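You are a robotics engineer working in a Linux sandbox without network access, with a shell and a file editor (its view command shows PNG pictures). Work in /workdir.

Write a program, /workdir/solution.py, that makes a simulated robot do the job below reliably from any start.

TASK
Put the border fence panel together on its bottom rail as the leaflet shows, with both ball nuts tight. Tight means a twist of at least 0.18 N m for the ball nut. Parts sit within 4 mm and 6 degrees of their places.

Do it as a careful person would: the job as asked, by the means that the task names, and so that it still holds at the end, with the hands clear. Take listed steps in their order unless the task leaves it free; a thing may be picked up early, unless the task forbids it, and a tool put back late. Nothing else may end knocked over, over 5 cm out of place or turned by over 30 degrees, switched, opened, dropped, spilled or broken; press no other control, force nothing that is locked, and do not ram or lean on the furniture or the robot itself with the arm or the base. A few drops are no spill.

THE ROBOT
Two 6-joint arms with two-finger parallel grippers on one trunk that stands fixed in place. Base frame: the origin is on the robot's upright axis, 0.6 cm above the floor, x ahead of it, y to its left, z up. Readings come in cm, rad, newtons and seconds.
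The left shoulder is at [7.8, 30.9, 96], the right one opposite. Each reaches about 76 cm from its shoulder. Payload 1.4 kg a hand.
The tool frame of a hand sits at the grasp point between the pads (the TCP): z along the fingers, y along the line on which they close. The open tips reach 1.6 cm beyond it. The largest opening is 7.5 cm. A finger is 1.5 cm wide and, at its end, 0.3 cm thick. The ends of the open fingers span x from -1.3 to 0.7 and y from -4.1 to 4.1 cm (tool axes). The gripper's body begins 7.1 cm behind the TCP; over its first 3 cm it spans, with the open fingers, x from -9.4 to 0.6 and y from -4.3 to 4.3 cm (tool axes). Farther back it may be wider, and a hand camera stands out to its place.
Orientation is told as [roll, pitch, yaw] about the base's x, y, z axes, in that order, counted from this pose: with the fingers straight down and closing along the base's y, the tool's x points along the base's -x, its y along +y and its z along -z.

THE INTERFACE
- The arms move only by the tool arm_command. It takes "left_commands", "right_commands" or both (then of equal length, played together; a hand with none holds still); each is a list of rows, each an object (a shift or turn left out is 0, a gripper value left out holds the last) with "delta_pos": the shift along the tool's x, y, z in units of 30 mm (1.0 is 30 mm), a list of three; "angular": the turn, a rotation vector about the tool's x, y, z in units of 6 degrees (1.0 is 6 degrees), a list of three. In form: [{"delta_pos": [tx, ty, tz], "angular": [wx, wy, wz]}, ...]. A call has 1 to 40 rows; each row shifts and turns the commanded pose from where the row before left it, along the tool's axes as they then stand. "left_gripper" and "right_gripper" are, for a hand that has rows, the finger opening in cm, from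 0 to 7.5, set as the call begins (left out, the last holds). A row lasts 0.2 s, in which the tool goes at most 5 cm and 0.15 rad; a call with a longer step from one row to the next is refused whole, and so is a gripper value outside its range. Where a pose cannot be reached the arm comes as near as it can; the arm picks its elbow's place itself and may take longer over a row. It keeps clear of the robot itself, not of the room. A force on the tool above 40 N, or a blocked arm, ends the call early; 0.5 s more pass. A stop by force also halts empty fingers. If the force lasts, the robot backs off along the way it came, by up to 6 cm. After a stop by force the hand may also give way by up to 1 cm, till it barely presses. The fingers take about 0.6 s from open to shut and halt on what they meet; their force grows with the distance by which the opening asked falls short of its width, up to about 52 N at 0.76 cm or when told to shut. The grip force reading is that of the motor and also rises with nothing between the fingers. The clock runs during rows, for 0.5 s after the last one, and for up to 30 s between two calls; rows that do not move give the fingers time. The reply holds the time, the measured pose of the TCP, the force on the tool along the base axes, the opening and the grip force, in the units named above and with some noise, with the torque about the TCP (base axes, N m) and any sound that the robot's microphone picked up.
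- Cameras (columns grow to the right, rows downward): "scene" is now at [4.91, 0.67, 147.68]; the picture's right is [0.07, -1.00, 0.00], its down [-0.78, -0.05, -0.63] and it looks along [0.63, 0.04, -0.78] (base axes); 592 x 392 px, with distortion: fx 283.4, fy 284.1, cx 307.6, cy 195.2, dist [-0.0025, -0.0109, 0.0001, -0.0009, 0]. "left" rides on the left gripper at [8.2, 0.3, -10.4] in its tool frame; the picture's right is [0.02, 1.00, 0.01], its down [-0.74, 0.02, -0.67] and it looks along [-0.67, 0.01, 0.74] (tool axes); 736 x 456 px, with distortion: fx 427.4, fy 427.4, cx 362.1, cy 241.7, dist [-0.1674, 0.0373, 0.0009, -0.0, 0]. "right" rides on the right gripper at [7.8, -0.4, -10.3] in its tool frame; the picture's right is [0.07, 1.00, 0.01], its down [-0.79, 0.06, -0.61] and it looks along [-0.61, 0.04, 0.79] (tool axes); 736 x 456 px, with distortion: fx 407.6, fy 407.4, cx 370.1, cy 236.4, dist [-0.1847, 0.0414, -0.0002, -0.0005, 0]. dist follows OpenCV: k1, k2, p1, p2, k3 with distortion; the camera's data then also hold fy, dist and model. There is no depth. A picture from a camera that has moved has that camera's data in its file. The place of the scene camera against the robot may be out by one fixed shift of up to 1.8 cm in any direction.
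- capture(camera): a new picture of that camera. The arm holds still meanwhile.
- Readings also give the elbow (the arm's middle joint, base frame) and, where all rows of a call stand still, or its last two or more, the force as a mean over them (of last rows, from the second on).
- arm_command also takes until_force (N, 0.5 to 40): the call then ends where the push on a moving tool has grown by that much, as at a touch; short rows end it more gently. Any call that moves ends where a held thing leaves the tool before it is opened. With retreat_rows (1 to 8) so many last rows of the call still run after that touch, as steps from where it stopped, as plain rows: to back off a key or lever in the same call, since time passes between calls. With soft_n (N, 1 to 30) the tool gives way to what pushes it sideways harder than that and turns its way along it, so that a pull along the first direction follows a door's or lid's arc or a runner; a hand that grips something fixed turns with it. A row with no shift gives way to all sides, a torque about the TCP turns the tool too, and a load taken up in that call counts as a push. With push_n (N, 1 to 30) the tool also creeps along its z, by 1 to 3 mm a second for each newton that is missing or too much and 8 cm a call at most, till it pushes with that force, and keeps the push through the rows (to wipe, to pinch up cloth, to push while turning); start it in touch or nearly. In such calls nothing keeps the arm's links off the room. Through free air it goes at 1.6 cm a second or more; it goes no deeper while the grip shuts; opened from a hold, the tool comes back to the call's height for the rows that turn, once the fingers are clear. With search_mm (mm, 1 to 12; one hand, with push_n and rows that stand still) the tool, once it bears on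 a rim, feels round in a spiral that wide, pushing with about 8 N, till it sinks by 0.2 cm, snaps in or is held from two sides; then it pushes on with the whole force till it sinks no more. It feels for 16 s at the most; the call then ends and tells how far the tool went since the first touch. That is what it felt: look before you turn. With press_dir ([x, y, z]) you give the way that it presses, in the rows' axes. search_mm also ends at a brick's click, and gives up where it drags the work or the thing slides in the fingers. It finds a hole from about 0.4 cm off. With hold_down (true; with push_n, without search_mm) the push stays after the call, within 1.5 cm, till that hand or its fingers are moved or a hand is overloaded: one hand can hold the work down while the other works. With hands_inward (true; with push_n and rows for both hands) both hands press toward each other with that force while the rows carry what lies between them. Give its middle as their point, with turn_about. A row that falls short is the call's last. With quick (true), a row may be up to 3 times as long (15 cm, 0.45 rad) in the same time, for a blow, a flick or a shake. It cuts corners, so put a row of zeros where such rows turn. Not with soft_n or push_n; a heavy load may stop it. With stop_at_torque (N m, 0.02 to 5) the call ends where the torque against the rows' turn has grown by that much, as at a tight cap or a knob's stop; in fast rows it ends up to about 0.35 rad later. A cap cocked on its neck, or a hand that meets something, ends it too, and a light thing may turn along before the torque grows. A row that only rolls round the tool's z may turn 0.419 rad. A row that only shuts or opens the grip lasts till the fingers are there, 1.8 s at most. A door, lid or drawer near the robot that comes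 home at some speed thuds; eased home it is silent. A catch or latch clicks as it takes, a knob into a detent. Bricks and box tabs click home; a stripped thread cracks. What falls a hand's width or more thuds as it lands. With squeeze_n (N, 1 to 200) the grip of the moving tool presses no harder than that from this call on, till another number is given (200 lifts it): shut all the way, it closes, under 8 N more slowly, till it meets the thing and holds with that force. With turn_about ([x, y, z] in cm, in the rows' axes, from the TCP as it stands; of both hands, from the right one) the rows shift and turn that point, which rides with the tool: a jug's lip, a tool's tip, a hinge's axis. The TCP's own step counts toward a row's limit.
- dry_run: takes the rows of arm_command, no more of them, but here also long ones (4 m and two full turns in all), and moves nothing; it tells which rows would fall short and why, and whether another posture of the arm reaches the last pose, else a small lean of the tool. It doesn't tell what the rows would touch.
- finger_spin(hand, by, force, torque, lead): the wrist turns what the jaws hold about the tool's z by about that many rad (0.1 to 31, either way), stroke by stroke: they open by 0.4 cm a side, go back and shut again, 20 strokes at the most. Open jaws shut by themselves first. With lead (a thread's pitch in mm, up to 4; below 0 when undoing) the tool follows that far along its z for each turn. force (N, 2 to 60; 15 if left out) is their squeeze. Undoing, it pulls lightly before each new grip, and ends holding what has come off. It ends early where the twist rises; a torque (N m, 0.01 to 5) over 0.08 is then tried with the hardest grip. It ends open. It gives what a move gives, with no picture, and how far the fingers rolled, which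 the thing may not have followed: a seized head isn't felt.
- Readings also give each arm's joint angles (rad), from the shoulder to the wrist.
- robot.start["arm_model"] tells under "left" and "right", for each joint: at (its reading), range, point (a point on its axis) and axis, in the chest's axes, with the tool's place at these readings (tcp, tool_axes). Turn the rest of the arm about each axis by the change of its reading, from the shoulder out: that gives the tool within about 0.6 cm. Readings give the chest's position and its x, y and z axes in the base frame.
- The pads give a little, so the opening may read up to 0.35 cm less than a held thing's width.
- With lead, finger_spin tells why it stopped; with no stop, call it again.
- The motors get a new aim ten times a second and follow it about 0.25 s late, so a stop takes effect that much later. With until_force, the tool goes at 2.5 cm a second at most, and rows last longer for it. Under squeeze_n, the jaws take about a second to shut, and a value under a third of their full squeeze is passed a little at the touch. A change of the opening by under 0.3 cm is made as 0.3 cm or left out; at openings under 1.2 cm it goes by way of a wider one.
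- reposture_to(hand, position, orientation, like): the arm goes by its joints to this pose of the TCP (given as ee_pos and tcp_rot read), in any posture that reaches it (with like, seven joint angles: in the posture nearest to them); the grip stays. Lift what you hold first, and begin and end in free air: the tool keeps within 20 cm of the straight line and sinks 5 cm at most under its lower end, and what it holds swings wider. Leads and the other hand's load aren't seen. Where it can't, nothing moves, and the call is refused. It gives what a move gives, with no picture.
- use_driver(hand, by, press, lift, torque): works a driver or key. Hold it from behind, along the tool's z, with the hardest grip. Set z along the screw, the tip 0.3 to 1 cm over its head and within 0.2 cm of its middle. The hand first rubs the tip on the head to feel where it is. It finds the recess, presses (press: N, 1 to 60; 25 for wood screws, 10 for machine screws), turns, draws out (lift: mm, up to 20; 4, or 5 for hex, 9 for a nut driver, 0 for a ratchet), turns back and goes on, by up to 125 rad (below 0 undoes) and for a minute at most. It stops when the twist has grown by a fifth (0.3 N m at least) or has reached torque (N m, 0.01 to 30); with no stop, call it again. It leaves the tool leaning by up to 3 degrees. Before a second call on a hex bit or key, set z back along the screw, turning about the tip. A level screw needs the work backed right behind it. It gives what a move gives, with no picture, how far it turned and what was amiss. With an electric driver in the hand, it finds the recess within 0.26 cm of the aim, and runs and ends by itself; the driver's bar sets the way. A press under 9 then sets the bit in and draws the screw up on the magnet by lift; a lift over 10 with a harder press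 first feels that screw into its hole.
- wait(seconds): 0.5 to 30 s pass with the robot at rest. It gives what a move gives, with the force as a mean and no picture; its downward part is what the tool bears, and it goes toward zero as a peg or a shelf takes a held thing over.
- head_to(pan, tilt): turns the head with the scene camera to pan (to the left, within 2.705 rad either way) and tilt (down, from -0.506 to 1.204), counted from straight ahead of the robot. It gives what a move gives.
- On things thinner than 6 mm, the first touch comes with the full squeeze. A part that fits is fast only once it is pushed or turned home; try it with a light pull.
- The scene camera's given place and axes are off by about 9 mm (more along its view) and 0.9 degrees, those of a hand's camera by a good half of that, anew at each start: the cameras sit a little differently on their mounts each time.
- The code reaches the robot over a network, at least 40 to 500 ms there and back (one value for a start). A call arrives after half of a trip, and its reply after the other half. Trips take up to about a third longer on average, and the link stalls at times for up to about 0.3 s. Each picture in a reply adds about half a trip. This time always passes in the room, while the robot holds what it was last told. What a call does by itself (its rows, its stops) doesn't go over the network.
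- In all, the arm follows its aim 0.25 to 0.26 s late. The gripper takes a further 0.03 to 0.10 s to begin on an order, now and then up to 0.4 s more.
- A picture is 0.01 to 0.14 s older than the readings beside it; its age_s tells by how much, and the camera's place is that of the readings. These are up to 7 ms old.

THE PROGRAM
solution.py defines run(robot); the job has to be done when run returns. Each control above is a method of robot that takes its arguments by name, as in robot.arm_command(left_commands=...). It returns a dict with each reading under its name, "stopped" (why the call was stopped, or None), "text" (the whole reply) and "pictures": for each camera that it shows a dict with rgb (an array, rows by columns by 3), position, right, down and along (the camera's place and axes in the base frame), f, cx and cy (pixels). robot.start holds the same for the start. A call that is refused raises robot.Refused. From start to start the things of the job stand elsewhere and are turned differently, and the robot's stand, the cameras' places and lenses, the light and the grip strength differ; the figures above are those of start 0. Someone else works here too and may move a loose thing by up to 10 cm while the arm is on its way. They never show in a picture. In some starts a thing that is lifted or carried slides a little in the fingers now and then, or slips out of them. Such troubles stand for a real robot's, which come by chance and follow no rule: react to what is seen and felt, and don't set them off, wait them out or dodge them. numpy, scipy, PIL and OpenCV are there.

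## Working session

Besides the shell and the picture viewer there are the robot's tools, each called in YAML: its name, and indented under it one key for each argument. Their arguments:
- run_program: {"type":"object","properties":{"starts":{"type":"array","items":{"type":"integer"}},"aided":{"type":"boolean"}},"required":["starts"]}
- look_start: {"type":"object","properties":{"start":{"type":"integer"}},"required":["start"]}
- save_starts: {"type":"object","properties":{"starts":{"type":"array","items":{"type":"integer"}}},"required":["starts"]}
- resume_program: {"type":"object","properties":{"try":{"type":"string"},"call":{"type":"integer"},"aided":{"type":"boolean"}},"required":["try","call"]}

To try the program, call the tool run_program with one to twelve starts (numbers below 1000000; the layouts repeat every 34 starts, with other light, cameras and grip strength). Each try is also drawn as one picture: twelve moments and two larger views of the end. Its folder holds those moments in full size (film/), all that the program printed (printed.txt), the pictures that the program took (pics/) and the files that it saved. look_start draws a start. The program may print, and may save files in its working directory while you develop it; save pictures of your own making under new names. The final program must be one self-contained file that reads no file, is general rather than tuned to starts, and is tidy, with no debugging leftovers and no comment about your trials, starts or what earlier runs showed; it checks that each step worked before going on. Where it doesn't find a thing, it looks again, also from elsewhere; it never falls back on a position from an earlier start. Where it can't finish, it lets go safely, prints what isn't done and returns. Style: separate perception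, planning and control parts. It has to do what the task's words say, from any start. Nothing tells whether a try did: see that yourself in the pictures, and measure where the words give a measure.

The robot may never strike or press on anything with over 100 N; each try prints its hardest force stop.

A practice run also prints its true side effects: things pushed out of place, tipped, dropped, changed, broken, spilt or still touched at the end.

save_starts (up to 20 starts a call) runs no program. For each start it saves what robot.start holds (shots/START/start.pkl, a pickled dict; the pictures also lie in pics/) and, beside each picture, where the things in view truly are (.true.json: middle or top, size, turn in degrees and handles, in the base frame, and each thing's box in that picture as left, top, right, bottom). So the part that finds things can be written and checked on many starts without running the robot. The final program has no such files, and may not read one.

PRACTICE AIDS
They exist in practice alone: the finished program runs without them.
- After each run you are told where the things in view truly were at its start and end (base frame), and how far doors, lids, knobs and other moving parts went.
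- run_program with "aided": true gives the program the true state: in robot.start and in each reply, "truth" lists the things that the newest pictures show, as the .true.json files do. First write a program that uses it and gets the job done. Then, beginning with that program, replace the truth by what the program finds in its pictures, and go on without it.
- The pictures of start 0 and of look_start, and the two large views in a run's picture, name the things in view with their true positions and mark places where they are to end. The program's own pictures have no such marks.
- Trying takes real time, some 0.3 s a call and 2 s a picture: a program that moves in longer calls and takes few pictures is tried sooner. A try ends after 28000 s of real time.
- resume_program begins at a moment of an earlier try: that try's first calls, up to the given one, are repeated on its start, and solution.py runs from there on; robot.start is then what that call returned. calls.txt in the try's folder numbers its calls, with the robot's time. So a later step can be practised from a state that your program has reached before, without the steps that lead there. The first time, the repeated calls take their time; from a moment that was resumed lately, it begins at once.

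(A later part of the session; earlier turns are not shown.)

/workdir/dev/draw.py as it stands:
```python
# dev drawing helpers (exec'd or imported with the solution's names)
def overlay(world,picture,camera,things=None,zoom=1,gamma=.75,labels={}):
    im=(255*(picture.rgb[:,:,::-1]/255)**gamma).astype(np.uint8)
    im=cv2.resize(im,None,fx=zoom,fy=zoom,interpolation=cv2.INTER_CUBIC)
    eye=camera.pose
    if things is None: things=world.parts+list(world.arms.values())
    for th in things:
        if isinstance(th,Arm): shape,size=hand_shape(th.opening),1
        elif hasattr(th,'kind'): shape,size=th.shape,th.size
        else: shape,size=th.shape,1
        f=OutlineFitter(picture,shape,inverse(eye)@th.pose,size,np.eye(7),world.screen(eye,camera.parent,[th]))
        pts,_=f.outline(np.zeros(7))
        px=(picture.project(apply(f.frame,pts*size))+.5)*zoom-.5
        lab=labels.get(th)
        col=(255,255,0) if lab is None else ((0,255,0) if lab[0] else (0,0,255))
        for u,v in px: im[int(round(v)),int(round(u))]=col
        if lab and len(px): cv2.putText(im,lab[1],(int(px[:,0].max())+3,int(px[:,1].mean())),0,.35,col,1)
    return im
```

```bash
cd /workdir/dev; cat src/30_belief.py
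```

```text
# =============================================================================
# Perception: one Kalman filter over the arms, the cameras and the parts
# =============================================================================

JITTER = 0.0015
LARGEST_ELBOW_ERROR = 0.15
USUAL_BENCH_HEIGHT = 74.0
SUSPECT, SEEN, SURE = 0, 1, 2
NEW_SIDE = np.cos(14 * DEG)


def fit_floor(seen, shape):
    """The covariance that is left in even the best fit, largest along the line of sight."""
    sight = np.r_[shape.centre - inverse(seen)[:3, 3], np.zeros(4)]
    spin = 0.0015 + 0.005 * norm(sight) / shape.extent[0] ** 2
    floor = np.diag(np.square([0.012] * 3 + [0.0015, 0.0015, spin, 0.002])) + 0.005 ** 2 * np.outer(sight, sight)
    return floor * (30 if shape.is_motley else 1)


class Frame:
    """An uncertain pose, in the world or riding on another frame."""

    def __init__(self, world, local, spread, parent=None):
        self.world, self.local, self.parent = world, local, parent
        self.slot = world.allot(self, spread)

    @property
    def pose(self):
        return self.local if self.parent is None else self.parent.pose @ self.local

    def sensitivity(self):
        """This frame's twist for a unit error of each unknown of the filter."""
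        if self.parent is None:
            rows = np.zeros((6, len(self.world.covariance)))
        else:
            rows = adjoint(inverse(self.local)) @ self.parent.sensitivity()
        rows[:, self.slot] += np.eye(6)
        return rows

    def correct(self, change):
        self.local = self.local @ from_twist(change)

    def loosen(self, spread, about=None):
        """Admits an unseen move, given as spreads in the axes of the world pose 'about'."""
        carry = np.eye(6) if about is None else adjoint(inverse(self.pose) @ about)
        self.world.covariance[self.slot, self.slot] += (carry * np.square(spread)) @ carry.T

    def reset(self, place, spread, about=None):
        self.local = place if self.parent is None else inverse(self.parent.pose) @ place
        self.world.covariance[self.slot, :] = self.world.covariance[:, self.slot] = 0
        self.loosen(spread, about)

    def ride_on(self, parent):
        place, rows = self.pose, self.sensitivity()
        self.parent, self.local = parent, place
        if parent is not None:
            self.local = inverse(parent.pose) @ place
            rows -= adjoint(inverse(self.local)) @ parent.sensitivity()
        change = np.eye(len(self.world.covariance))
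        change[self.slot] = rows
        self.world.covariance = change @ self.world.covariance @ change.T


class Part(Frame):
    """A thing on the bench. It has a seat once it is fitted.

    A loose part is only a suspect till a hand has seen it, and is sure once seen from a second side.
    """
    is_tight = False

    def __init__(self, world, kind, place, parent):
        super().__init__(world, inverse(parent.pose) @ place, np.zeros(6), parent)
        self.kind, self.shape, self.seat, self.setbacks = kind, kind.shape, None, 0
        self.certainty, self.first_bearing = SURE if kind in FIXTURES else SUSPECT, None
        world.parts.append(self)

    def note_sighting(self, camera):
        bearing = unit(camera.pose[:3, 3] - self.centre)
        if self.certainty == SUSPECT:
            self.certainty, self.first_bearing = SEEN, bearing
        elif self.certainty == SEEN and self.world.missing(self.kind) and bearing @ self.first_bearing < NEW_SIDE:
            self.certainty = SURE

    @property
    def size(self):
        return self.world.size_of(self.kind)

    @property
    def centre(self):
        return self.point(*self.shape.centre)

    @property
    def is_held(self):
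        return isinstance(self.parent, Arm)

    @property
    def is_loose(self):
        return self.kind in LOOSE_KINDS and not (self.seat or self.is_held)

    def upset(self, far):
        """Admits that it may have slid in the fingers, or been pushed along the bench, by about so far."""
        if self.is_held:
            self.loosen(far * np.array([0.6, 0.03, 0.6, 0.03, 0.2, 0.03]), self.parent.pose)
        else:
            turning = min(2 * far / self.shape.extent[0], 0.3 if self.kind in FIXTURES else 0.5)
            self.loosen([far, far, 0.01, 0.001, 0.001, turning], shift(*self.centre))

    def come_to_rest(self, place):
        """It has sunk to the height and the lean of this pose, about where it was."""
        middle = shift(*self.centre)
        offset = to_twist(inverse(middle) @ self.pose @ inverse(place) @ middle)
        resting = middle @ from_twist(offset * (1, 1, 0, 0, 0, 1)) @ inverse(middle) @ place
        self.local = inverse(self.parent.pose) @ resting
        self.upset(0.3 * abs(offset[Z]))

    def point(self, x=0.0, y=0.0, z=0.0):
        return apply(self.pose, self.size * np.array([x, y, z]))


class Arm:
    """Where an arm truly is, given its readings and its estimated errors.

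    Each joint is off by a constant, by sag under gravity, by flex under the motor's effort,
    by backlash, by more near full stretch, and by a little jitter that is new at each move.
    The foot seems shifted by so much that fingers pointing down are about where they are read.
    """

    def __init__(self, world, name, reply, shot):
        self.world, self.name = world, name
        self.nominal_foot = shift(6, 30 * SIDES[name], 96)
        self.foot = Frame(world, self.nominal_foot @ turn(Y, -0.015), [2.5, 2.0, 1.5, 0.006, 0.01, 0.005])
        self.errors = np.array([[0] * 6, [0, 0, 0, 0.006, 0.006, 0], [-0.06] * 6, [-0.002] * 6, [0] * 6, [0] * 6], float)
        self.slot = world.allot(self, np.ravel([
            [0.01, 0.01, 0.012, 0.065, 0.03, 0.045], [0, 0.001, 0.002, 0.006, 0.008, 0.008],
            [0.06] * 6, [0.002] * 6, [0.03] * 6, [JITTER] * 6]))
        usual = shift(42, 25 * SIDES[name], 85) @ FINGERS_DOWN
        self.joints = self.command = solve_joints(inverse(self.nominal_foot) @ usual)
        world.constrain(self.sensitivity()[:3], apply(inverse(self.pose), usual[:3, 3]), [0.4, 0.4, 0.2])
        self.command, self.lens = None, Picture(shot)
        self.read(reply)
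        mount = inverse(self.nominal_foot @ forward(self.joints)) @ self.lens.told_pose
        self.camera = Frame(world, mount, [0.45, 0.45, 0.55, 0.005, 0.005, 0.005], self)

    def read(self, reply):
        axes = Rotation.from_euler("xyz", reply[f"{self.name}_tcp_rot"]).as_matrix()
        tool = inverse(self.nominal_foot) @ pose(axes, reply[f"{self.name}_ee_pos"]) @ FINGERS_DOWN
        side, raw = SIDES[self.name], reply[f"{self.name}_joint angles"]
        joints = np.array([-side * raw[0], raw[1], raw[3] - QUARTER, raw[4], side * (raw[5] - QUARTER), -side * raw[6]])
        links, weights = link_frames(joints), np.repeat([0.05, 0.5], 3)
        twists = joint_twists(links, links[6]) * weights[:, None]
        miss = to_twist(inverse(links[6]) @ tool) * weights
        joints += np.linalg.solve(twists.T @ twists + np.eye(6), twists.T @ miss).clip(-0.002, 0.002)
        if self.command is None:
            self.command = joints
        else:
            self._renew_jitter(np.abs(joints - self.joints))
        self.joints = joints
        self.opening = reply[f"{self.name}_finger_gap"]
        self.force = np.array(reply.get(f"{self.name}_mean force", reply[f"{self.name}_ft_force"]))
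        self.moment = np.array(reply[f"{self.name}_moment"])

    def _renew_jitter(self, travel):
        kept = np.exp(-np.maximum(travel - 0.001, 0) / 0.08)
        slot = np.arange(self.slot.stop - 6, self.slot.stop)
        covariance = self.world.covariance
        covariance[slot, :] *= kept[:, None]
        covariance[:, slot] *= kept
        covariance[slot, slot] += (1 - kept ** 2) * JITTER ** 2
        self.errors[-1] *= kept

    def _stretch(self, joints):
        """The share of the foot's seeming shift that is lost, since a nearly straight elbow cannot account for it."""
        half_bend = (joints[..., 2] - STRAIGHT_ELBOW) / 2
        x, y, z = (self.foot.pose - self.nominal_foot)[:3, 3]
        bearing, slant = joints[..., 0], joints[..., 1] + half_bend
        outward = (x * np.cos(bearing) + y * np.sin(bearing)) * np.sin(slant) + z * np.cos(slant)
        utmost = np.maximum(half_bend - np.copysign(LARGEST_ELBOW_ERROR / 2, outward), 0)
        possible = FULL_SPAN * np.abs(np.cos(utmost) - np.cos(half_bend))
        return np.maximum(1 - possible / (np.abs(outward) + 1e-6), 0)

    def _stand(self, joints):
        lost = np.multiply.outer((self.nominal_foot - self.foot.pose)[:2, 3], self._stretch(joints))
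        return shift(*lost) @ self.foot.pose

    def _error_terms(self, joints, effort):
        sag, ones = gravity_torques(joints), np.ones_like(joints)
        backlash = np.tanh(effort / 0.004 - sag / 0.05)
        return np.stack([ones, sag, effort * ones, backlash, self._stretch(joints)[..., None] * ones, ones], axis=-2)

    def deviation(self, joints, effort=0.0):
        return (self._error_terms(joints, effort) * self.errors).sum(axis=-2)

    def links(self, joints, effort=0.0):
        true = joints + self.deviation(joints, effort)
        return self._stand(true)[..., None, :, :] @ link_frames(true)

    @property
    def effort(self):
        return np.clip(self.command - self.joints, -0.08, 0.08)

    @property
    def pose(self):
        return self.links(self.joints, self.effort)[6]

    @property
    def load(self):
        return next((part for part in self.world.parts if part.parent is self), None)

    def solve(self, tool):
        """The joint readings at which the tool truly has this pose."""
        true = solve_joints(inverse(self.foot.pose) @ tool)
        far = self._stretch(true) > 0
        for _ in range(5 * far.any()):
            true[far] = solve_joints(inverse(self._stand(true[far])) @ tool[far])
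        return true - self.deviation(true)

    def sensitivity(self):
        links = self.links(self.joints, self.effort)
        rows = adjoint(inverse(links[6]) @ self.foot.pose) @ self.foot.sensitivity()
        twists = joint_twists(links, links[6])
        rows[:, self.slot] = np.hstack([twists * term for term in self._error_terms(self.joints, self.effort)])
        return rows

    def correct(self, change):
        self.errors += change.reshape(self.errors.shape)

    def spheres(self, joints, opening, cargo=None):
        """Centres and radii of spheres that cover the arm, and a cargo given in tool axes."""
        hand = hand_spheres(opening, self.camera.local)
        if cargo is not None:
            hand = np.r_[hand, cargo]
        links = self.links(joints)
        frames = links[..., LINK_SPHERES[:, 0].astype(int), :3, :]
        on_links = np.einsum("...kij,kj->...ki", frames[..., :3], LINK_SPHERES[:, 1:4]) + frames[..., 3]
        on_hand = hand[:, :3] @ np.swapaxes(links[..., 6, :3, :3], -1, -2) + links[..., 6, None, :3, 3]
        return np.concatenate([on_links, on_hand], axis=-2), np.r_[LINK_SPHERES[:, 4], hand[:, 3]]


class KitSize:
    """The factor by which all parts differ from their nominal size."""

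    def __init__(self, world):
        self.value = 1.0
        self.slot = world.allot(self, [0.04])

    def correct(self, change):
        self.value *= np.exp(change[0])


class World:
    """All that is known about where things are, with one joint covariance."""

    def __init__(self):
        self.covariance = np.zeros((0, 0))
        self.members, self.parts, self.clutter = [], [], []
        self.arms, self.head, self.rail, self.front, self.clue = {}, None, None, None, None
        self.kit = KitSize(self)
        self.table = Frame(self, shift(z=USUAL_BENCH_HEIGHT), [0, 0, 1.5, 0.002, 0.002, 0])

    @property
    def size(self):
        return self.kit.value

    @property
    def bench(self):
        return self.table.pose[2, 3]

    def size_of(self, kind):
        return 1.0 if kind is LEAFLET else self.size

    def allot(self, member, spread):
        start = len(self.covariance)
        self.covariance = np.pad(self.covariance, (0, len(spread)))
        self.covariance[start:, start:] = np.diag(np.square(spread))
        self.members.append(member)
        return slice(start, start + len(spread))

    def forget(self, part):
        self.parts.remove(part)
        self.members.remove(part)
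        self.covariance = np.delete(np.delete(self.covariance, part.slot, 0), part.slot, 1)
        for member in self.members:
            if member.slot.start > part.slot.start:
                member.slot = slice(member.slot.start - 6, member.slot.stop - 6)

    @property
    def load(self):
        return next((part for part in self.parts if part.is_held), None)

    def other(self, arm):
        return next(each for each in self.arms.values() if each is not arm)

    def of_kind(self, *kinds):
        return [part for part in self.parts if part.kind in kinds]

    def missing(self, *kinds):
        return max(0, sum(kind.count for kind in kinds) - sum(part.certainty == SURE for part in self.of_kind(*kinds)))

    @property
    def unsure(self):
        return [part for part in self.parts if part.certainty < SURE]

    @property
    def suspects(self):
        return [part for part in self.parts if part.certainty == SUSPECT]

    def inside_boards(self, points):
        """How far the points lie inside the edge of a board; negative off the boards."""
        depth = np.full(np.shape(points)[:-1], -99.0)
        for board in self.of_kind(RACK, BOARD):
            local, (low, high) = apply(inverse(board.pose), points)[..., :2], board.shape.boxes[0, :, :2] * self.size
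            depth = np.maximum(depth, np.minimum(high - local, local - low).min(axis=-1))
        return depth

    def off_chocks(self, points):
        """How far the points lie from that half of the board on which the top rail's chocks stand."""
        board = self.of_kind(BOARD)[0]
        along, back, _ = np.moveaxis((points - board.centre) @ board.pose[:3, :3], -1, 0)
        side = np.sign((self.rail.centre - board.centre) @ board.pose[:3, 0])
        return np.maximum(np.abs(along * side - 7) - 3, np.abs(back) - 10)

    def inside_bench(self, points):
        """How far the points lie inside that part of the bench on which the kit is laid out."""
        along, back, _ = np.moveaxis(apply(inverse(self.front), points), -1, 0)
        return np.minimum(68 - np.abs(along), np.minimum(back, 66 - back))

    def support(self, points):
        """Height of the bench, or of a board on it, under the points."""
        return self.bench + BOARD_THICKNESS * self.size * (self.inside_boards(points) > 0)

    def on_rail(self, x, z):
        return self.rail.pose @ shift(x * self.size, 0, z * self.size)

    def absorb(self, rows, information, pull):
        """Kalman update by evidence, in information form, on rows @ error."""
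        cross = self.covariance @ rows.T
        gain = cross @ np.linalg.inv(np.eye(len(rows)) + information @ rows @ cross)
        self.covariance -= gain @ information @ cross.T
        self.covariance = (self.covariance + self.covariance.T) / 2
        change = gain @ pull
        for member in self.members:
            member.correct(change[member.slot])

    def constrain(self, rows, misses, spreads):
        weights = np.diag(1 / np.square(spreads))
        self.absorb(np.atleast_2d(rows), weights, weights @ misses)

    @staticmethod
    def relative_rows(frame, reference):
        """The twist of a frame against a reference frame, for each unknown of the filter."""
        return frame.sensitivity() - adjoint(inverse(frame.pose) @ reference.pose) @ reference.sensitivity()

    def doubt(self, frame, reference, point):
        """Covariance, in world axes, of a point riding on a frame, against a reference frame."""
        rows = (adjoint(shift(*-point) @ frame.pose) @ self.relative_rows(frame, reference))[:3]
        return rows @ self.covariance @ rows.T

    def seize(self, arm, part):
        """The fingers have shut on a part. It now rides on the tool, midway between them and,
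        unless their gap shows that they hold it over its corners, square to them."""
        part.ride_on(arm)
        part.seat = None
        part.loosen([0.05, 0.3, 0.05, 0.04, 0.015, 0.04], arm.pose)
        along, _, height = apply(inverse(part.local), (0, 0, 0.8))
        middle = (along * (part.kind is TOP_RAIL), 0, BALL_HEIGHT * self.size if part.kind is NUT else height)
        is_round = part.kind is NUT or (part.kind is FINIAL and height > 3)
        flat_axes = [] if is_round else [Z]
        if not is_round and (arm.opening < part.kind.width * self.size + 0.02 or part.kind is TOP_RAIL):
            flat_axes.append(np.abs(part.local[1, :2]).argmin())
            if part.kind is not TOP_RAIL:
                part.correct([0, 0, 0, 0, 0, wrap(np.arctan2(part.local[1, 1], part.local[1, 0]), QUARTER)])
        else:
            part.loosen([0, 0, 0, 0, 0, 0.12])
        middle, axes = apply(part.local, middle), part.local[:3, flat_axes].T
        rows = adjoint(shift(*-middle) @ part.local) @ self.relative_rows(part, arm)
        self.constrain(np.r_[rows[[Y]], np.cross(axes, (0, 1, 0)) @ rows[3:]],
                       -np.r_[middle[Y], axes[:, Y]], [0.03] + [0.015] * len(axes))

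    def lose(self, part):
        """The part is no longer where it was; it is to be looked for near there."""
        self.clue = part.centre
        self.forget(part)

    def screen(self, eye, owner, ignore=()):
        """What may block the view from the pose 'eye' of a camera on the arm 'owner'."""
        to_eye = inverse(eye)
        solids = [(to_eye @ part.pose, part.shape.slabs[int(part.kind is RACK):] * part.size, 0.06)
                  for part in self.parts if part not in ignore and part.kind is not BOARD]
        solids.append((to_eye, ROBOT_BODY.slabs[:1], 0.0))
        spheres = [np.zeros((0, 4))]
        for arm in self.arms.values():
            hand = inverse(arm.camera.local) if arm is owner else to_eye @ arm.pose
            if arm not in ignore:
                solids.append((hand, hand_shape(arm.opening).slabs, 0.1 if arm is owner else 0.3))
            if arm is not owner:
                centres, radii = arm.spheres(arm.joints, arm.opening)
                spheres.append(np.c_[apply(to_eye, centres), radii + 0.3][radii > 0.78])
        return Screen(solids, np.vstack(spheres))

    def in_view(self, lens, eye, owner, points, ignore=()):
        seen = apply(inverse(eye), points)
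        return lens.shows(seen) & ~self.screen(eye, owner, ignore).hides(seen)

    def share_in_view(self, lens, eye, owner, part, ignore=()):
        """How much of a part a camera sees. A bar cannot be told without its top."""
        shape = part.shape
        points = apply(part.pose, np.r_[shape.core, [UP * (shape.extent[2] + 0.5)]] * part.size)
        shown = self.in_view(lens, eye, owner, points, [part, *ignore])
        return shown[:-1].mean() * (shown[-1] or part.kind not in BARS)

    def match(self, picture, camera, thing):
        """Fits a part, or an arm's fingers, to a picture. Changes nothing."""
        is_part = isinstance(thing, Part)
        rows = np.r_[self.relative_rows(thing, camera), np.zeros((1, len(self.covariance)))]
        rows[6, self.kit.slot] = is_part
        shape, size = (thing.shape, thing.size) if is_part else (hand_shape(thing.opening), 1.0)
        seen = inverse(camera.pose) @ thing.pose
        floor = fit_floor(seen, shape)
        screen = self.screen(camera.pose, camera.parent, [thing] + self.suspects * (camera is not self.head))
        fit = OutlineFitter(picture, shape, seen, size, rows @ self.covariance @ rows.T + floor, screen).fit()
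        if fit:
            fit.rows, fit.floor = rows, floor
        return fit

    def accept(self, fit):
        soften = np.linalg.inv(np.eye(7) + fit.information @ fit.floor)
        self.absorb(fit.rows, soften @ fit.information, soften @ fit.pull)

    def measure(self, picture, camera, thing, merit=0.55, upset=0.0):
        """Updates the filter by a sighting of enough merit, trying also if the thing was upset by so far.

        Gives the fit, or None if the thing is out of view.
        """
        fit, kept = self.match(picture, camera, thing), self.covariance.copy()
        for share, gain in ((0.25, 0.06), (1, 0.12)):
            if fit and upset and fit.merit < 0.85:
                thing.upset(share * upset)
                moved = self.match(picture, camera, thing)
                if moved and moved.shown > 0.6 * fit.shown and moved.merit > max(0.62, fit.merit + gain):
                    fit, kept = moved, self.covariance.copy()
        self.covariance = kept
        if fit and fit.merit >= merit:
            self.accept(fit)
        return fit

    def tie(self, part, camera, fit):
        """Notes no more of a sighting than the part's heading, and that it lies on that line of sight."""
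        eye, axes = camera.pose[:3, 3], part.pose[:3, :3]
        sight = apply(part.pose @ from_twist(fit.change), part.shape.centre * part.size) - eye
        spot = eye + sight * (part.centre - eye)[2] / sight[2]
        place = shift(*spot) @ turn(Z, axes[2] @ fit.change[3:6]) @ shift(*-part.centre) @ part.pose
        part.local = inverse(part.parent.pose) @ place
        across = np.linalg.svd((sight @ axes)[None])[2][1:]
        self.constrain(across @ self.relative_rows(part, camera)[:3], [0, 0], [0.4, 0.4])
```

```bash
cd /workdir/dev; cat e7.py e13.py hooks.py lay.py build.py L
```

```text
import traceback
def run(robot):
    robot=Spy(robot);stop=ARGS[0]
    if len(ARGS)>1: j=restore('/workdir/runs/'+ARGS[1]);H.world=j.world
    else: j=Job(robot);H.world=j.world;j.prepare();checkpoint(j,'prepared');log('AUDIT',audit(j.world,saved_truth(start_no())))
    w=j.world
    try:
      while open_seats(w) and stop not in open_seats(w)[0].kind.name and sum(p.setbacks for p in w.parts)<3 and j.step():
        checkpoint(j,'')
    except Exception: log(traceback.format_exc())
    flush_overlay()
import traceback
def run(robot):
    robot=Spy(robot);j=restore('/workdir/runs/'+ARGS[0]);H.world=w=j.world;h=j.hands;d=j.driver
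    try:
        seat=LEAFLET_STEPS[4][0];nut=[p for p in w.parts if p.seat is seat][0]
        arm,tools=j.st.arm,j.st.tools
        for k,(tq,a,b,n) in enumerate([(.25,0,20,21),(.3,8,13,20),(.3,8,13,20),(.45,8,13,20),(.6,8,13,20),(None,8,9,5),(None,8,10,9),(None,8,12,9)]):
            way=arm.solve(shift(*nut.point(z=BALL_HEIGHT))@tools)
            i=norm(way-arm.joints).argmin()
            if i!=a: d.follow(arm,way[np.linspace(i,a,abs(i-a)+1).astype(int)])
            fine=arm.solve(swung(arm.links(way[a])[6],nut.point(),UP,-np.linspace(0,(b-a)*.12,n)))
            d.grip(arm,0,squeeze_n=200);m0=arm.moment;p0=arm.pose
            ok=d.follow(arm,fine,free=False,**({'stop_at_torque':tq} if tq else {}))
            log('stroke',tq,ok,'gap',arm.opening,H.reply['left_grasp_force'],'M',m0,arm.moment,'F',arm.force,'lag',1e3*(arm.command-arm.joints),'went',to_twist(arm.pose@inverse(p0))[3:])
            d.grip(arm,STROKE_OPENING)
            j.eyes.look(arm,nut);log('   h',rel_truth(nut));checkpoint(j,'')
    except Exception: log(traceback.format_exc())
    flush_overlay()
# dev hooks: logging, overlays, checkpoints. Exec'd inside the solution's namespace.
import pickle,time,os,copy
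np.set_printoptions(precision=2,suppress=True,linewidth=200)
exec(open('/workdir/dev/draw.py').read());exec(open('/workdir/dev/lay.py').read())
class H: calls=0;t=0;n=0;truth=[];labels={};world=None;shot=None;verbose=False;t0=time.time();pic=None;cam=None;reply=None
def log(*a):
    if '/runs/' not in os.getcwd(): return print(*a)
    with open('log.txt','a') as f: print('[%d %.0f]'%(H.calls,H.t),*a,file=f)
ALLK={k.name:k for k in list(globals().values()) if isinstance(k,Kind)}
ALLS=[s for st in LEAFLET_STEPS for s in st]
class Pk(pickle.Pickler):
    def persistent_id(s,o):
        if isinstance(o,Kind): return o.name
        if isinstance(o,Spy): return '@robot'
        if isinstance(o,Seat): return ALLS.index(o)
        if isinstance(o,Picture): return ('@pic',o.meta)
class Upk(pickle.Unpickler):
    def persistent_load(s,i):
        if isinstance(i,int): return ALLS[i]
        if isinstance(i,tuple): m=dict(i[1]);m['rgb']=np.zeros(m['shape'],np.uint8);return Picture(m)
        return getattr(H,'robot',None) if i=='@robot' else ALLK[i]
def dump(o,f):
    with open(f,'wb') as h: Pk(h).dump(o)
def migrate(w):
    for a in w.arms.values():
        if len(a.errors)==5:
            at=a.slot.start+24;C=np.insert(np.insert(w.covariance,[at]*6,0,0),[at]*6,0,1);C[at:at+6,at:at+6]=np.eye(6)*.03**2;w.covariance=C;a.errors=np.insert(a.errors,4,0,0)
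            for m in w.members:
                if m.slot.start>a.slot.start: m.slot=slice(m.slot.start+6,m.slot.stop+6)
            a.slot=slice(a.slot.start,a.slot.stop+6)
def undump(f):
    o=Upk(open(f,'rb')).load();w=o.get('world') if isinstance(o,dict) else getattr(o[0],'world',None) if isinstance(o,tuple) else None
    if w: migrate(w)
    return o
_pi=Picture.__init__
def _pinit(s,shot): _pi(s,shot);s.meta={k:v for k,v in shot.items() if k!='rgb'};s.meta['shape']=shot['rgb'].shape
Picture.__init__=_pinit
def flush_overlay():
    if H.pic is not None and H.world is not None:
        im=overlay(H.world,H.pic,H.cam,labels=H.labels,zoom=1 if H.pic.rgb.shape[1]>700 else 2)
        cv2.imwrite('p%03d_%d%s.jpg'%(H.n-1,H.calls,H.name[0]),im,[1,92])
        log('pic',H.n-1,H.name,' '.join('%s%s:%s'%('' if v[0] else '!',k.kind.name.replace('picket ','').replace('bud ','').replace('ball ','').replace('end ','')[:2] if hasattr(k,'kind') else 'hand',v[1]) for k,v in H.labels.items() if k in H.world.members))
    H.pic=None;H.labels={}
class Spy:
    def __init__(s,r): s.r=r;s.start=r.start;s.Refused=r.Refused;H.robot=s;H.truth=r.start.get('truth') or []
    def __getattr__(s,name):
        def f(**kw):
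            flush_overlay();H.calls+=1
            try: r=getattr(s.r,name)(**kw)
            except s.Refused as e: log('REFUSED',e);raise
            H.t=r.get('time',H.t);H.reply=r
            if r.get('truth'): H.truth=r['truth']
            if name=='capture':
                sh=r['pictures'][kw['camera']];H.name=kw['camera'];os.makedirs('raw',exist_ok=True)
                dump(dict(meta={k:v for k,v in sh.items() if k!='rgb'},png=cv2.imencode('.jpg',sh['rgb'],[1,97,cv2.IMWRITE_JPEG_SAMPLING_FACTOR,cv2.IMWRITE_JPEG_SAMPLING_FACTOR_444])[1],world=H.world,truth=H.truth,cam=kw['camera']),'raw/%03d.pkl'%H.n);H.n+=1
            else:
                extra=[l for l in r['text'].split('head pan')[-1].split('\n')[1:] if l.strip() and not l.startswith('truth')]
                if r.get('stopped') or extra: log('!!',name,r.get('stopped'),' | '.join(extra)[:400])
            return r
        return f
_m=World.match
def _match(s,picture,camera,thing,*a,**k):
    f=_m(s,picture,camera,thing,*a,**k);H.pic,H.cam,H.world=picture,camera,s
    if f: H.labels[thing]=(False,'%.2f/%.0f'%(f.support,f.surprise));f.thing=thing
    return f
World.match=_match
_a=World.accept
def _accept(s,f): _a(s,f);H.labels[f.thing]=(True,'%.2f/%.0f'%(f.support,f.surprise))
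World.accept=_accept
_s=Driver.settle
def _settle(s,arm,tool,point,tol,*a,**k):
    c=H.calls;rid=apply(inverse(arm.pose),point);e0=apply(tool,rid)-point;r=_s(s,arm,tool,point,tol,*a,**k)
    log('   settle',H.calls-c,'%.2f'%r,e0,'->',apply(tool,rid)-apply(arm.pose,rid),'F',arm.force);return r
Driver.settle=_settle
_p=Driver.play
def _play(s,arm,*a,**k):
    r=_p(s,arm,*a,**k)
    with open('joints.txt','a') as f: print(H.calls,'%.1f'%H.t,arm.name,arm.load.kind.name.replace(' ','_') if arm.load else '-',arm.opening,*['%.4f'%x for x in np.r_[arm.joints,arm.command-arm.joints,s.trails[arm].ways,arm.force,arm.moment]],file=f)
    return r
Driver.play=_play
def true_of(part):
    c=[t for t in H.truth if t['name']==part.kind.name]
    return min(c,key=lambda t:norm(np.array(t['centre'])-part.centre),default=None)
def rel_truth(part):
    t,r=true_of(part),true_of(part.world.rail)
    if not t or not r: return 'no truth'
    yaw=wrap(r['yaw']*DEG+QUARTER,np.pi)-QUARTER;R=shift(*r['centre'][:2],r['foot_top_z'][0])@turn(Z,yaw);k=r['size'][0]/32
    return 'true %s yaw %.0f tilt %s | believed %s yaw %.1f lean %.1f'%(apply(inverse(R),t['centre'])/k,wrap(t['yaw']*DEG-yaw,QUARTER)/DEG,t['tilt'],apply(inverse(part.world.rail.pose),part.centre)/part.world.size,wrap(heading(part.pose)-heading(part.world.rail.pose),QUARTER)/DEG,lean(part.pose)/DEG)
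def checkpoint(obj,tag):
    flush_overlay();dump((obj,H.calls,H.n),'ck_%d.pkl'%H.calls);log('CHECKPOINT',tag,'real %.0fs'%(time.time()-H.t0))
def restore(f):
    obj,H.calls,H.n=undump(f)
    for p in obj.world.parts:
        if p.seat: p.seat=next(s for s in ALLS if s.kind is p.kind and s.x==p.seat.x)
    return obj

def audit(w,tr):
    r=[t for t in tr if t['name']=='bottom rail'][0];yaw=wrap(r['yaw']*DEG+QUARTER,np.pi)-QUARTER
    T=shift(*r['centre'][:2],r['foot_top_z'][0])@turn(Z,yaw)@inverse(w.rail.pose);out=[];used=set();worst=0
    for t in tr:
        p=min(w.of_kind(BOTTOM_RAIL,*LOOSE_KINDS),key=lambda p:norm(apply(T,p.centre)-t['centre']));dd=norm(apply(T,p.centre)-t['centre'])
        if dd>2: out.append('MISS %s %s'%(t['name'],np.round(t['centre'][:2])));continue
        used.add(p);worst=max(worst,dd);dy=wrap(heading(T@p.pose)-t['yaw']*DEG,p.kind.period)/DEG
        if p.kind.name!=t['name']: out.append('%s as %s'%(t['name'],p.kind.name+'?'*(2-p.certainty)))
        elif abs(lean(p.pose)/DEG-t['tilt'])>6 or abs(dy)>8 or p.certainty<2: out.append('%s%s lean %.0f/%s dyaw %.0f'%(t['name'],'?'*(2-p.certainty),lean(p.pose)/DEG,t['tilt'],dy))
    out+=['+%s%s%s %.0f'%(p.kind.name.split()[-1],'?'*(2-p.certainty),p.centre[:2].round(),lean(p.pose)/DEG) for p in w.parts if p not in used and p.kind not in FIXTURES]
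    return 'k %.3f/%.3f worst %.1f; '%(w.size,r['size'][0]/32,worst)+'; '.join(out)
def start_no(): return int(os.getcwd().split('start')[-1].split('_')[0])
# world from saved truth, for offline planning tests
import pickle,json,glob
KINDS={k.name:k for k in(BOTTOM_RAIL,SHOE,PLAIN,TWISTED,POST,TOP_RAIL,NUT,FINIAL)}
def saved_truth(st):
    seen={}
    for f in glob.glob(f'/workdir/shots/{st}/pics/*.true.json'):
        for t in json.load(open(f))['things']: seen[(t['name'],tuple(t['centre']))]=t
    return list(seen.values())
def fill_from_truth(w,tr,spread=(.3,.3,.05,.004,.004,.05)):
    r=[t for t in tr if t['name']=='bottom rail'][0];w.kit.value=r['size'][0]/32;w.table.local=shift(z=r['foot_top_z'][0])
    for t in tr:
        yaw=t['yaw']*DEG
        if t is r: yaw=wrap(yaw+QUARTER,np.pi)-QUARTER
        k=KINDS[t['name']]
        p=Part(w,k,shift(*t['centre'])@turn(Z,yaw)@shift(*-k.shape.centre*w.size),w.table);p.loosen(spread);p.certainty=SURE
        if t is r: w.rail=p
        if t['tilt'] or k in BARS: p.loosen([0,0,0,.01+t['tilt']*DEG,.01+t['tilt']*DEG,0])
    pk=w.of_kind(PLAIN,TWISTED);po=w.of_kind(POST);best=None
    for p in po:
      for x in RACK_POSTS:
        for yaw in np.arange(-135,-45,.5)*DEG:
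            T=shift(*p.pose[:2,3],w.bench)@turn(Z,yaw)@shift(-x*w.size)
            H=apply(T,np.array([(a,0,0) for a in RACK_POSTS]+[(a,RACK_DEPTH,0) for a in RACK_PICKETS])*w.size)
            c=sum(min(norm(H[:,:2]-b.pose[:2,3]).min(),1)**2 for b in pk+po)
            if best is None or c<best[0]:best=c,T
    Part(w,RACK,best[1],w.table).shape=board_shape((13.15,13,13.15,14.5),True)
    Part(w,LEAFLET,w.rail.pose@shift(0,22,0),w.table);w.front=w.rail.pose@shift(y=-21)
def world_of(st):
    s=pickle.load(open(f'/workdir/shots/{st}/start.pkl','rb'));w=World()
    for h in SIDES: w.arms[h]=Arm(w,h,s,s['pictures'][h])
    fill_from_truth(w,saved_truth(st));return w
import glob,sys,os
src=''.join(open(f).read() for f in sorted(glob.glob('/workdir/dev/src/*.py')))
open('/workdir/dev/sol.py','w').write(src+"\nexec(open('/workdir/dev/hooks.py').read())\n")
if len(sys.argv)>1:
    if sys.argv[1]=='final': open('/workdir/solution.py','w').write(src)
    else: open('/workdir/solution.py','w').write("import sys\nsys.path.insert(0,'/workdir/dev')\nimport sol\nfrom sol import *\nARGS=%r\n"%sys.argv[2:]+open('/workdir/dev/'+sys.argv[1]).read())
#!/bin/bash
# L run [grep -v pattern] [width]
for d in /workdir/runs/$1*; do echo $d; grep -v "${2:-CHECK}" $d/log.txt | cut -c1-${3:-200}; done
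```

```bash
cd /workdir/dev; cat src/50_plan.py src/55_views.py
```

```text
# =============================================================================
# Planning: room to move, and paths through it
# =============================================================================

JOINT_LEVERS = np.array([55, 50, 40, 25, 22, 12])
TRAVEL_MARGIN = 2.4


def cargo_spheres(kind, size, in_tool):
    """Rows of x, y, z and radius that cover a part which has this pose in the tool."""
    spheres = []
    for low, high in kind.shape.boxes * size:
        half = (high - low) / 2
        radius = 0.95 * norm(np.sort(half)[:2])
        reach = np.eye(3)[half.argmax()] * max(half.max() - 0.7 * radius, 0)
        for share in np.linspace(-1, 1, int(1.5 * norm(reach) / radius) + 2):
            spheres.append((*apply(in_tool, (low + high) / 2 + share * reach), radius))
    return np.array(spheres)


class Room:
    """What one arm has to keep clear of. Each box has a factor on the margin that it needs."""

    def __init__(self, world, arm, without=(), partner=True):
        self.arm = arm
        boxes = [(np.eye(4), (-50, -150, 0), (200, 150, world.bench), 0.35)]
        boxes += [(np.eye(4), low, high, 1.5) for low, high in ROBOT_BODY.boxes]
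        boxes += [(world.table.pose, *box, 0.5) for box in world.clutter]
        for part in world.parts:
            if part not in without and part.parent is not arm:
                for low, high in part.shape.boxes * part.size:
                    is_support = part.kind is BOTTOM_RAIL or (part.kind in (RACK, BOARD) and low[2] == 0)
                    boxes.append((part.pose, low, high, 0.35 if is_support else 1.0))
        frames, lows, highs, cares = (np.array(column, np.float32) for column in zip(*boxes))
        to_local = inverse(frames @ shift(*(lows + highs).T / 2)).astype(np.float32)
        self.to_local, self.halves, self.cares = to_local[:, :3], (highs - lows)[..., None] / 2, cares[:, None]
        self.is_flat = (highs - lows)[:, :2].min(axis=1) > 12
        self.balls = np.array([(6, 30 * side, 94, 6.0) for side in SIDES.values()])
        if partner:
            other = world.other(arm)
            self.add_arm(other, other.joints, other.opening)

    def add_arm(self, arm, joints, opening):
        self.balls = np.r_[self.balls, np.column_stack(arm.spheres(joints, opening))]

    def box_distances(self, points):
        """Rows: boxes. Columns: points."""
        local = self.to_local @ np.vstack([points.T, np.ones(len(points))]).astype(np.float32)
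        outside = np.maximum(np.abs(local, out=local) - self.halves, 0, out=local)
        return np.sqrt(np.einsum("bin,bin->bn", outside, outside))

    def gaps(self, points, radii, least_care=0.0):
        """The clearance of each sphere, divided by the factor of what is nearest."""
        to_boxes = (self.box_distances(points) - radii) / np.maximum(self.cares, least_care)
        to_balls = (cdist(points, self.balls[:, :3]) - self.balls[:, 3]).min(axis=1) - radii
        return np.minimum(to_boxes.min(axis=0), to_balls / 2)

    def ease(self, joints, opening, cargo=None, travelling=False):
        """For each row of joint angles, the clearance as a share of the margin that is wanted."""
        if len(joints) > 60:
            return np.concatenate([self.ease(some, opening, cargo, travelling) for some in np.array_split(joints, 2)])
        centres, radii = self.arm.spheres(joints, opening, cargo)
        first = len(LINK_SPHERES)
        gaps = self.gaps(centres.reshape(-1, 3), np.tile(radii, len(joints)), 0.8 * travelling).reshape(len(joints), -1)
        own = (norm(centres[:, first:, None] - centres[:, None, :4]) - radii[:4]).min(axis=2) - radii[first:]
        gaps[:, first:] = np.minimum(gaps[:, first:], own)
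        if travelling:
            return gaps[:, 2:].min(axis=1) / TRAVEL_MARGIN
        wanted = np.minimum(0.4 + 0.08 * norm(centres[0] - self.arm.links(joints[0])[6, :3, 3]) - 0.04 * opening, 2.0)
        return (gaps / wanted)[:, 2:].min(axis=1)


class PathFinder:
    """Bidirectional random trees in joint space. Long parts are carried nearly level."""

    def __init__(self, world, arm, goal, demand=1.0):
        self.arm, self.room, self.demand = arm, Room(world, arm), demand
        self.ends = np.array([arm.joints, goal])
        self.cargo = self.upright = None
        if arm.load:
            in_tool = arm.load.local
            self.cargo = cargo_spheres(arm.load.kind, world.size, in_tool)
            if arm.load.kind in (*BARS, TOP_RAIL):
                self.upright = in_tool[:3, 2]
                self.most_lean = self.leans(self.ends).max() + 0.4
        self.end_ease = self.room.ease(self.ends, arm.opening, self.cargo, True)
        self.least_room = min(0.03, joint_room(self.ends).min() - 0.001)

    def leans(self, joints):
        return np.arccos(np.clip(self.arm.links(joints)[:, 6, 2, :3] @ self.upright, -1, 1))

    def allows(self, joints):
        good = joint_room(joints) >= self.least_room
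        if self.upright is not None:
            good &= self.leans(joints) < self.most_lean
        if good.any():
            from_ends = norm((joints[good, None] - self.ends) * JOINT_LEVERS)
            needed = np.minimum(1, (self.end_ease - 0.1 + 0.05 * from_ends).min(axis=1))
            ease = self.room.ease(joints[good], self.arm.opening, self.cargo, True)
            good[good] = ease >= np.minimum(needed, needed * self.demand)
        return good

    def advance(self, start, goal):
        """The farthest allowed point on the straight way, and whether that is the goal."""
        way = np.linspace(start, goal, int(norm((goal - start) * JOINT_LEVERS) / 1.5) + 3)
        for first in range(1, len(way), 15):
            good = self.allows(way[first:first + 15])
            if not good.all():
                return way[max(first + good.argmin() - 2, 0)], False
        return goal, True

    def shorten(self, path):
        for _ in range(2):
            rest = [point for a, b in zip(path, path[1:]) for point in np.linspace(a, b, 4)[1:]]
            path = path[:1]
            while rest:
                index = next((k for k in range(len(rest) - 1, 0, -1) if self.advance(path[-1], rest[k])[1]), 0)
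                path, rest = path + [rest[index]], rest[index + 1:]
            path.reverse()
        return path

    def find(self):
        """Joint angles from the present ones to the goal, or None."""
        start, goal = self.ends
        if self.advance(start, goal)[1]:
            return [start, goal]
        random = np.random.default_rng(0)
        samples = start + random.uniform(-0.2, 1.2, (1500, 1)).clip(0, 1) * (goal - start)
        samples += random.normal(0, 1, samples.shape) * random.uniform(3, 22, (len(samples), 1)) / JOINT_LEVERS
        trees = [[[start]], [[goal]]]
        batches = (batch[self.allows(batch)] for batch in np.split(samples, 30))
        for count, sample in enumerate(itertools.islice(itertools.chain.from_iterable(batches), 200)):
            for tree in trees[::-1 if count % 2 else 1]:
                branch = min(tree, key=lambda each: norm((each[-1] - sample) * JOINT_LEVERS))
                sample, joined = self.advance(branch[-1], sample)
                tree.append(branch + [sample])
            if joined:
                return self.shorten(trees[0][-1] + trees[1][-1][-2::-1])
        return None


def plan_path(world, arm, goal):
    return PathFinder(world, arm, goal).find() or PathFinder(world, arm, goal, 0.5).find()


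# =============================================================================
# Planning: where to look from
# =============================================================================

@dataclass
class Mate:
    """A point on a carried part, and the point on another part that it has to meet."""
    part: Part
    point: tuple
    base: Part
    base_point: tuple

    @property
    def here(self):
        return self.part.point(*self.point)

    @property
    def there(self):
        return self.base.point(*self.base_point)

    @property
    def doubt(self):
        """How ill known the sideways gap between the two points is."""
        covariance = self.part.world.doubt(self.part, self.base, self.here)
        return np.sqrt(np.linalg.eigvalsh(covariance[:2, :2])[-1])


def stages_of(world, part, seat, place):
    """The groups of mates that a part meets, one after the other, on its way down to this pose."""
    def tops(*kinds):
        bases = [base for base in world.of_kind(*kinds) if base.seat and (seat.kind is TOP_RAIL or base.seat.x == seat.x)]
        return [Mate(part, (round(place[:3, 0] @ world.rail.pose[:3, 0]) * (base.seat.x - seat.x), 0, 0),
                     base, (0, 0, base.shape.extent[2])) for base in bases]

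    into_rail = [Mate(part, (0, 0, 0), world.rail, (seat.x, 0, RAIL_TOP))]
    stages = {SHOE: [into_rail], PLAIN: [tops(SHOE), into_rail], TWISTED: [tops(SHOE), into_rail], POST: [into_rail],
              TOP_RAIL: [tops(TWISTED), tops(PLAIN), tops(POST)], NUT: [tops(POST)], FINIAL: [tops(PLAIN, TWISTED)]}
    return [mates for mates in stages[seat.kind] if mates]


def view_points(world, arm, target, distances, count=40, bearing=None):
    """Free joint angles, the handiest first, at which the arm's camera looks past its fingers at a point."""
    random, tries, room = np.random.default_rng(), 6000, Room(world, arm)
    rays = unit(np.c_[random.uniform(-0.55, 0.55, tries), random.uniform(-0.36, -0.05, tries), np.ones(tries)])
    in_camera = rays * random.uniform(*distances, (tries, 1))
    fingers = Screen([(inverse(arm.camera.local), hand_shape(FULL_OPENING).slabs, 1.0)])
    in_tool = apply(arm.camera.local, in_camera[~fingers.hides(in_camera)])
    yaws, tilts, rolls = random.uniform((-2.6, -0.5, -0.3), (2.6, 1.3, 0.3), (len(in_tool), 3)).T
    tools = shift(*target) @ tool_axes(yaws, tilts) @ turn(Z, rolls) @ shift(*-in_tool.T)
    joints, to_eyes = arm.solve(tools), (tools @ arm.camera.local)[:, :3, 3] - target
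    usable = (joint_room(joints) > 0.08) & (np.abs(joints[:, 4]) < 1.15)
    if bearing is not None:
        usable &= bearing(unit(to_eyes))
    usable[usable] = room.gaps(tools[usable, :3, 3], 3.0) > TRAVEL_MARGIN
    usable[usable] = ~world.screen(shift(*target), None, [arm, *world.parts]).hides(to_eyes[usable])
    joints = joints[usable][:5 * count]
    if len(joints):
        joints = joints[room.ease(joints, FULL_OPENING, travelling=True) > 1.05][:count]
    return joints[np.argsort(norm((joints - arm.joints) * JOINT_LEVERS))]


def sight(world, arm, joints, part, about):
    """Information that a picture would give on a part's twist, in world axes about a point."""
    eye = arm.links(joints)[6] @ arm.camera.local
    seen = inverse(eye) @ part.pose
    information = OutlineFitter(arm.lens, part.shape, seen, world.size, np.eye(7),
                                world.screen(eye, arm, [part])).promise()
    information = np.linalg.solve(np.eye(6) + information @ fit_floor(seen, part.shape)[:6, :6], information)
    carry = adjoint(inverse(part.pose) @ shift(*about))
    return carry.T @ information @ carry


def views_of_mate(world, arm, mate):
    """Joint angles from which a picture tells much about a mate's gap, the best first."""
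    rows = adjoint(shift(*-mate.here) @ mate.part.pose) @ world.relative_rows(mate.part, mate.base)
    known = np.linalg.inv(rows @ world.covariance @ rows.T + np.diag(np.square([0.05] * 3 + [0.001] * 3)))
    steady = np.diag(1 / np.square([0.2] * 3 + [0.004] * 3))

    def drawback(joints):
        of_part, of_base = (sight(world, arm, joints, each, mate.here) for each in (mate.part, mate.base))
        gained = of_part - of_part @ np.linalg.solve(of_part + of_base + steady, of_part)
        doubt = np.sqrt(np.trace(np.linalg.inv(known + gained)[:2, :2]))
        return doubt * (1 + 0.002 * norm((joints - arm.joints) * JOINT_LEVERS))

    target = (mate.here + mate.there) / 2
    return sorted(view_points(world, arm, target, (16, 40), bearing=lambda way: way[:, 2] > 0.15), key=drawback)


def views_of_part(world, arm, part, distances, bearing=None):
    """Joint angles from which the arm's camera sees a part, the best first."""

    def drawback(joints):
        seen = np.trace(sight(world, arm, joints, part, part.centre)[:3, :3])
        return -np.sqrt(seen) / (1 + 0.004 * norm((joints - arm.joints) * JOINT_LEVERS))

    return sorted(view_points(world, arm, part.centre, distances, 20, bearing), key=drawback)


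class Search:
    """Chooses views that show the suspects, and the spots of the bench that no hand has looked at."""

    def __init__(self, world, scene, clue=None):
        self.world, self.spots = world, bench_grid(world, 2.5) + UP
        self.spots = self.spots[world.inside_bench(self.spots) > 1]
        self.spots = self.spots[Room(world, None, world.suspects, False).gaps(self.spots + 0.5 * UP, 1.2, 1) > 0]
        self.weights = np.where(world.in_view(scene, world.head.pose, None, self.spots), 0.05, 1.0)
        middle, reach = (world.rail.centre, 40) if clue is None else (clue, 18)
        self.weights *= np.exp(-0.5 * (norm((self.spots - middle)[:, :2]) / reach) ** 2)
        self.weights *= apply(inverse(world.rail.pose), self.spots)[:, 1] < 28
        self.urgency = {}

    def _shown(self, arm, eye):
        in_view = self.world.in_view(arm.lens, eye, arm, self.spots)
        return in_view & (norm(self.spots - eye[:3, 3]) < CLOSE_VIEW - 3)

    def _merit(self, arm, joints):
        world, eye = self.world, arm.links(joints)[6] @ arm.camera.local
        merit = self.weights @ self._shown(arm, eye)
        for part, urgency in self.urgency.items():
            way = eye[:3, 3] - part.centre
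            nearness = np.clip((CLOSE_VIEW - norm(way)) / 10, 0, 1)
            if nearness and (part.certainty == SUSPECT or unit(way) @ part.first_bearing < NEW_SIDE - 0.01):
                merit += urgency * nearness * world.share_in_view(arm.lens, eye, arm, part) ** 3
        return merit / (1 + 0.002 * norm((joints - arm.joints) * JOINT_LEVERS))

    def next_views(self):
        """An arm and its view points, the best first, for the place that is most in need of a look."""
        self.urgency = {part: self.urgency.get(part, 30.0) for part in self.world.unsure}
        nearby = cdist(self.spots, self.spots) < 8
        best = (nearby @ self.weights).argmax()
        suspect = max(self.urgency, key=self.urgency.get, default=None)
        target = suspect.centre if suspect and self.urgency[suspect] > nearby[best] @ self.weights else self.spots[best]
        arm = min(self.world.arms.values(), key=lambda each: norm(each.foot.pose[:3, 3] - target))
        views = view_points(self.world, arm, target, (20, 38), 30, lambda way: way[:, 2] > 0.45)
        views = sorted(views, key=lambda joints: -self._merit(arm, joints))
        self.weights[norm(self.spots - target) < 8] *= 0.5
        for part in self.urgency:
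            self.urgency[part] *= 0.5 if norm(part.centre - target) < 1 else 1
        return arm, views

    def note_view(self, arm):
        self.weights[self._shown(arm, arm.camera.pose)] *= 0.15
```

```bash
cd /workdir/dev; cat e12.py; ls ../runs | tail -30; ls ../runs/*/ck_* | awk -F/ '{print $3}' | uniq -c | tail -40
```

```text
import traceback
def run(robot):
    robot=Spy(robot);j=restore('/workdir/runs/'+ARGS[0]);H.world=w=j.world;h=j.hands;d=j.driver
    try:
        seat=LEAFLET_STEPS[4][0];nut=[p for p in w.parts if p.seat is seat][0]
        def hgt(): return nut.point()-w.on_rail(seat.x,seat.z)[:3,3]
        if not hasattr(j,'st'):
            j.st=st=plan_stroke(w,nut);arm=st.arm;log(arm.name,len(st.tools),np.arccos(-st.tools[0,2,2])/DEG)
            h.reach_for(arm,nut,inverse(nut.pose)@shift(*nut.point(z=BALL_HEIGHT))@st.entry,STROKE_OPENING)
            way=arm.solve(shift(*nut.point(z=BALL_HEIGHT))@st.tools);d.follow(arm,way[norm(way-arm.joints).argmin()::-1])
        arm,tools=j.st.arm,j.st.tools
        for k in range(int(ARGS[1])):
            way=arm.solve(shift(*nut.point(z=BALL_HEIGHT))@tools)
            d.grip(arm,0,squeeze_n=15);g=H.reply['right_grasp_force']
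            ok=d.follow(arm,way,free=False,stop_at_torque=.25)
            log('stroke',k,ok,'gap',arm.opening,g,'M',arm.moment,'F',arm.force,'lag',1e3*(arm.command-arm.joints),'left',to_twist(inverse(arm.pose)@arm.links(way[-1])[6]))
            d.grip(arm,STROKE_OPENING)
            i=norm(way-arm.joints).argmin()
            d.follow(arm,way[i::-1]);log('   back','M',arm.moment,to_twist(inverse(arm.pose)@arm.links(way[0])[6]))
            nut.loosen([.05,.05,.1,.01,.01,0]);j.eyes.look(arm,nut);log('   h',hgt(),lean(nut.pose)/DEG,rel_truth(nut));checkpoint(j,'')
    except Exception: log(traceback.format_exc())
    flush_overlay()
020_start6
020_start7
020_start8
020_start9
021_start0
021_start13
021_start6
022_start1
022_start13
022_start17
022_start19
022_start2
022_start4
023_start10
023_start12
023_start8
024_start10
024_start12
024_start16
024_start8
025_start8
026_start12
027_start12
028_start12
029_start10
029_start12
030_start12
031_start12
032_start12
033_start12
      4 009_start0
      2 013_start0
      3 017_start0
      3 018_start0
      1 021_start0
      1 021_start13
      1 021_start6
      1 022_start1
      1 022_start13
      1 022_start17
      1 022_start19
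      1 022_start2
      1 022_start4
     15 023_start10
     13 023_start12
     17 023_start8
      9 024_start10
     23 024_start12
     21 024_start16
     10 024_start8
      1 026_start12
      4 028_start12
      1 031_start12
     24 032_start12
      8 033_start12
```

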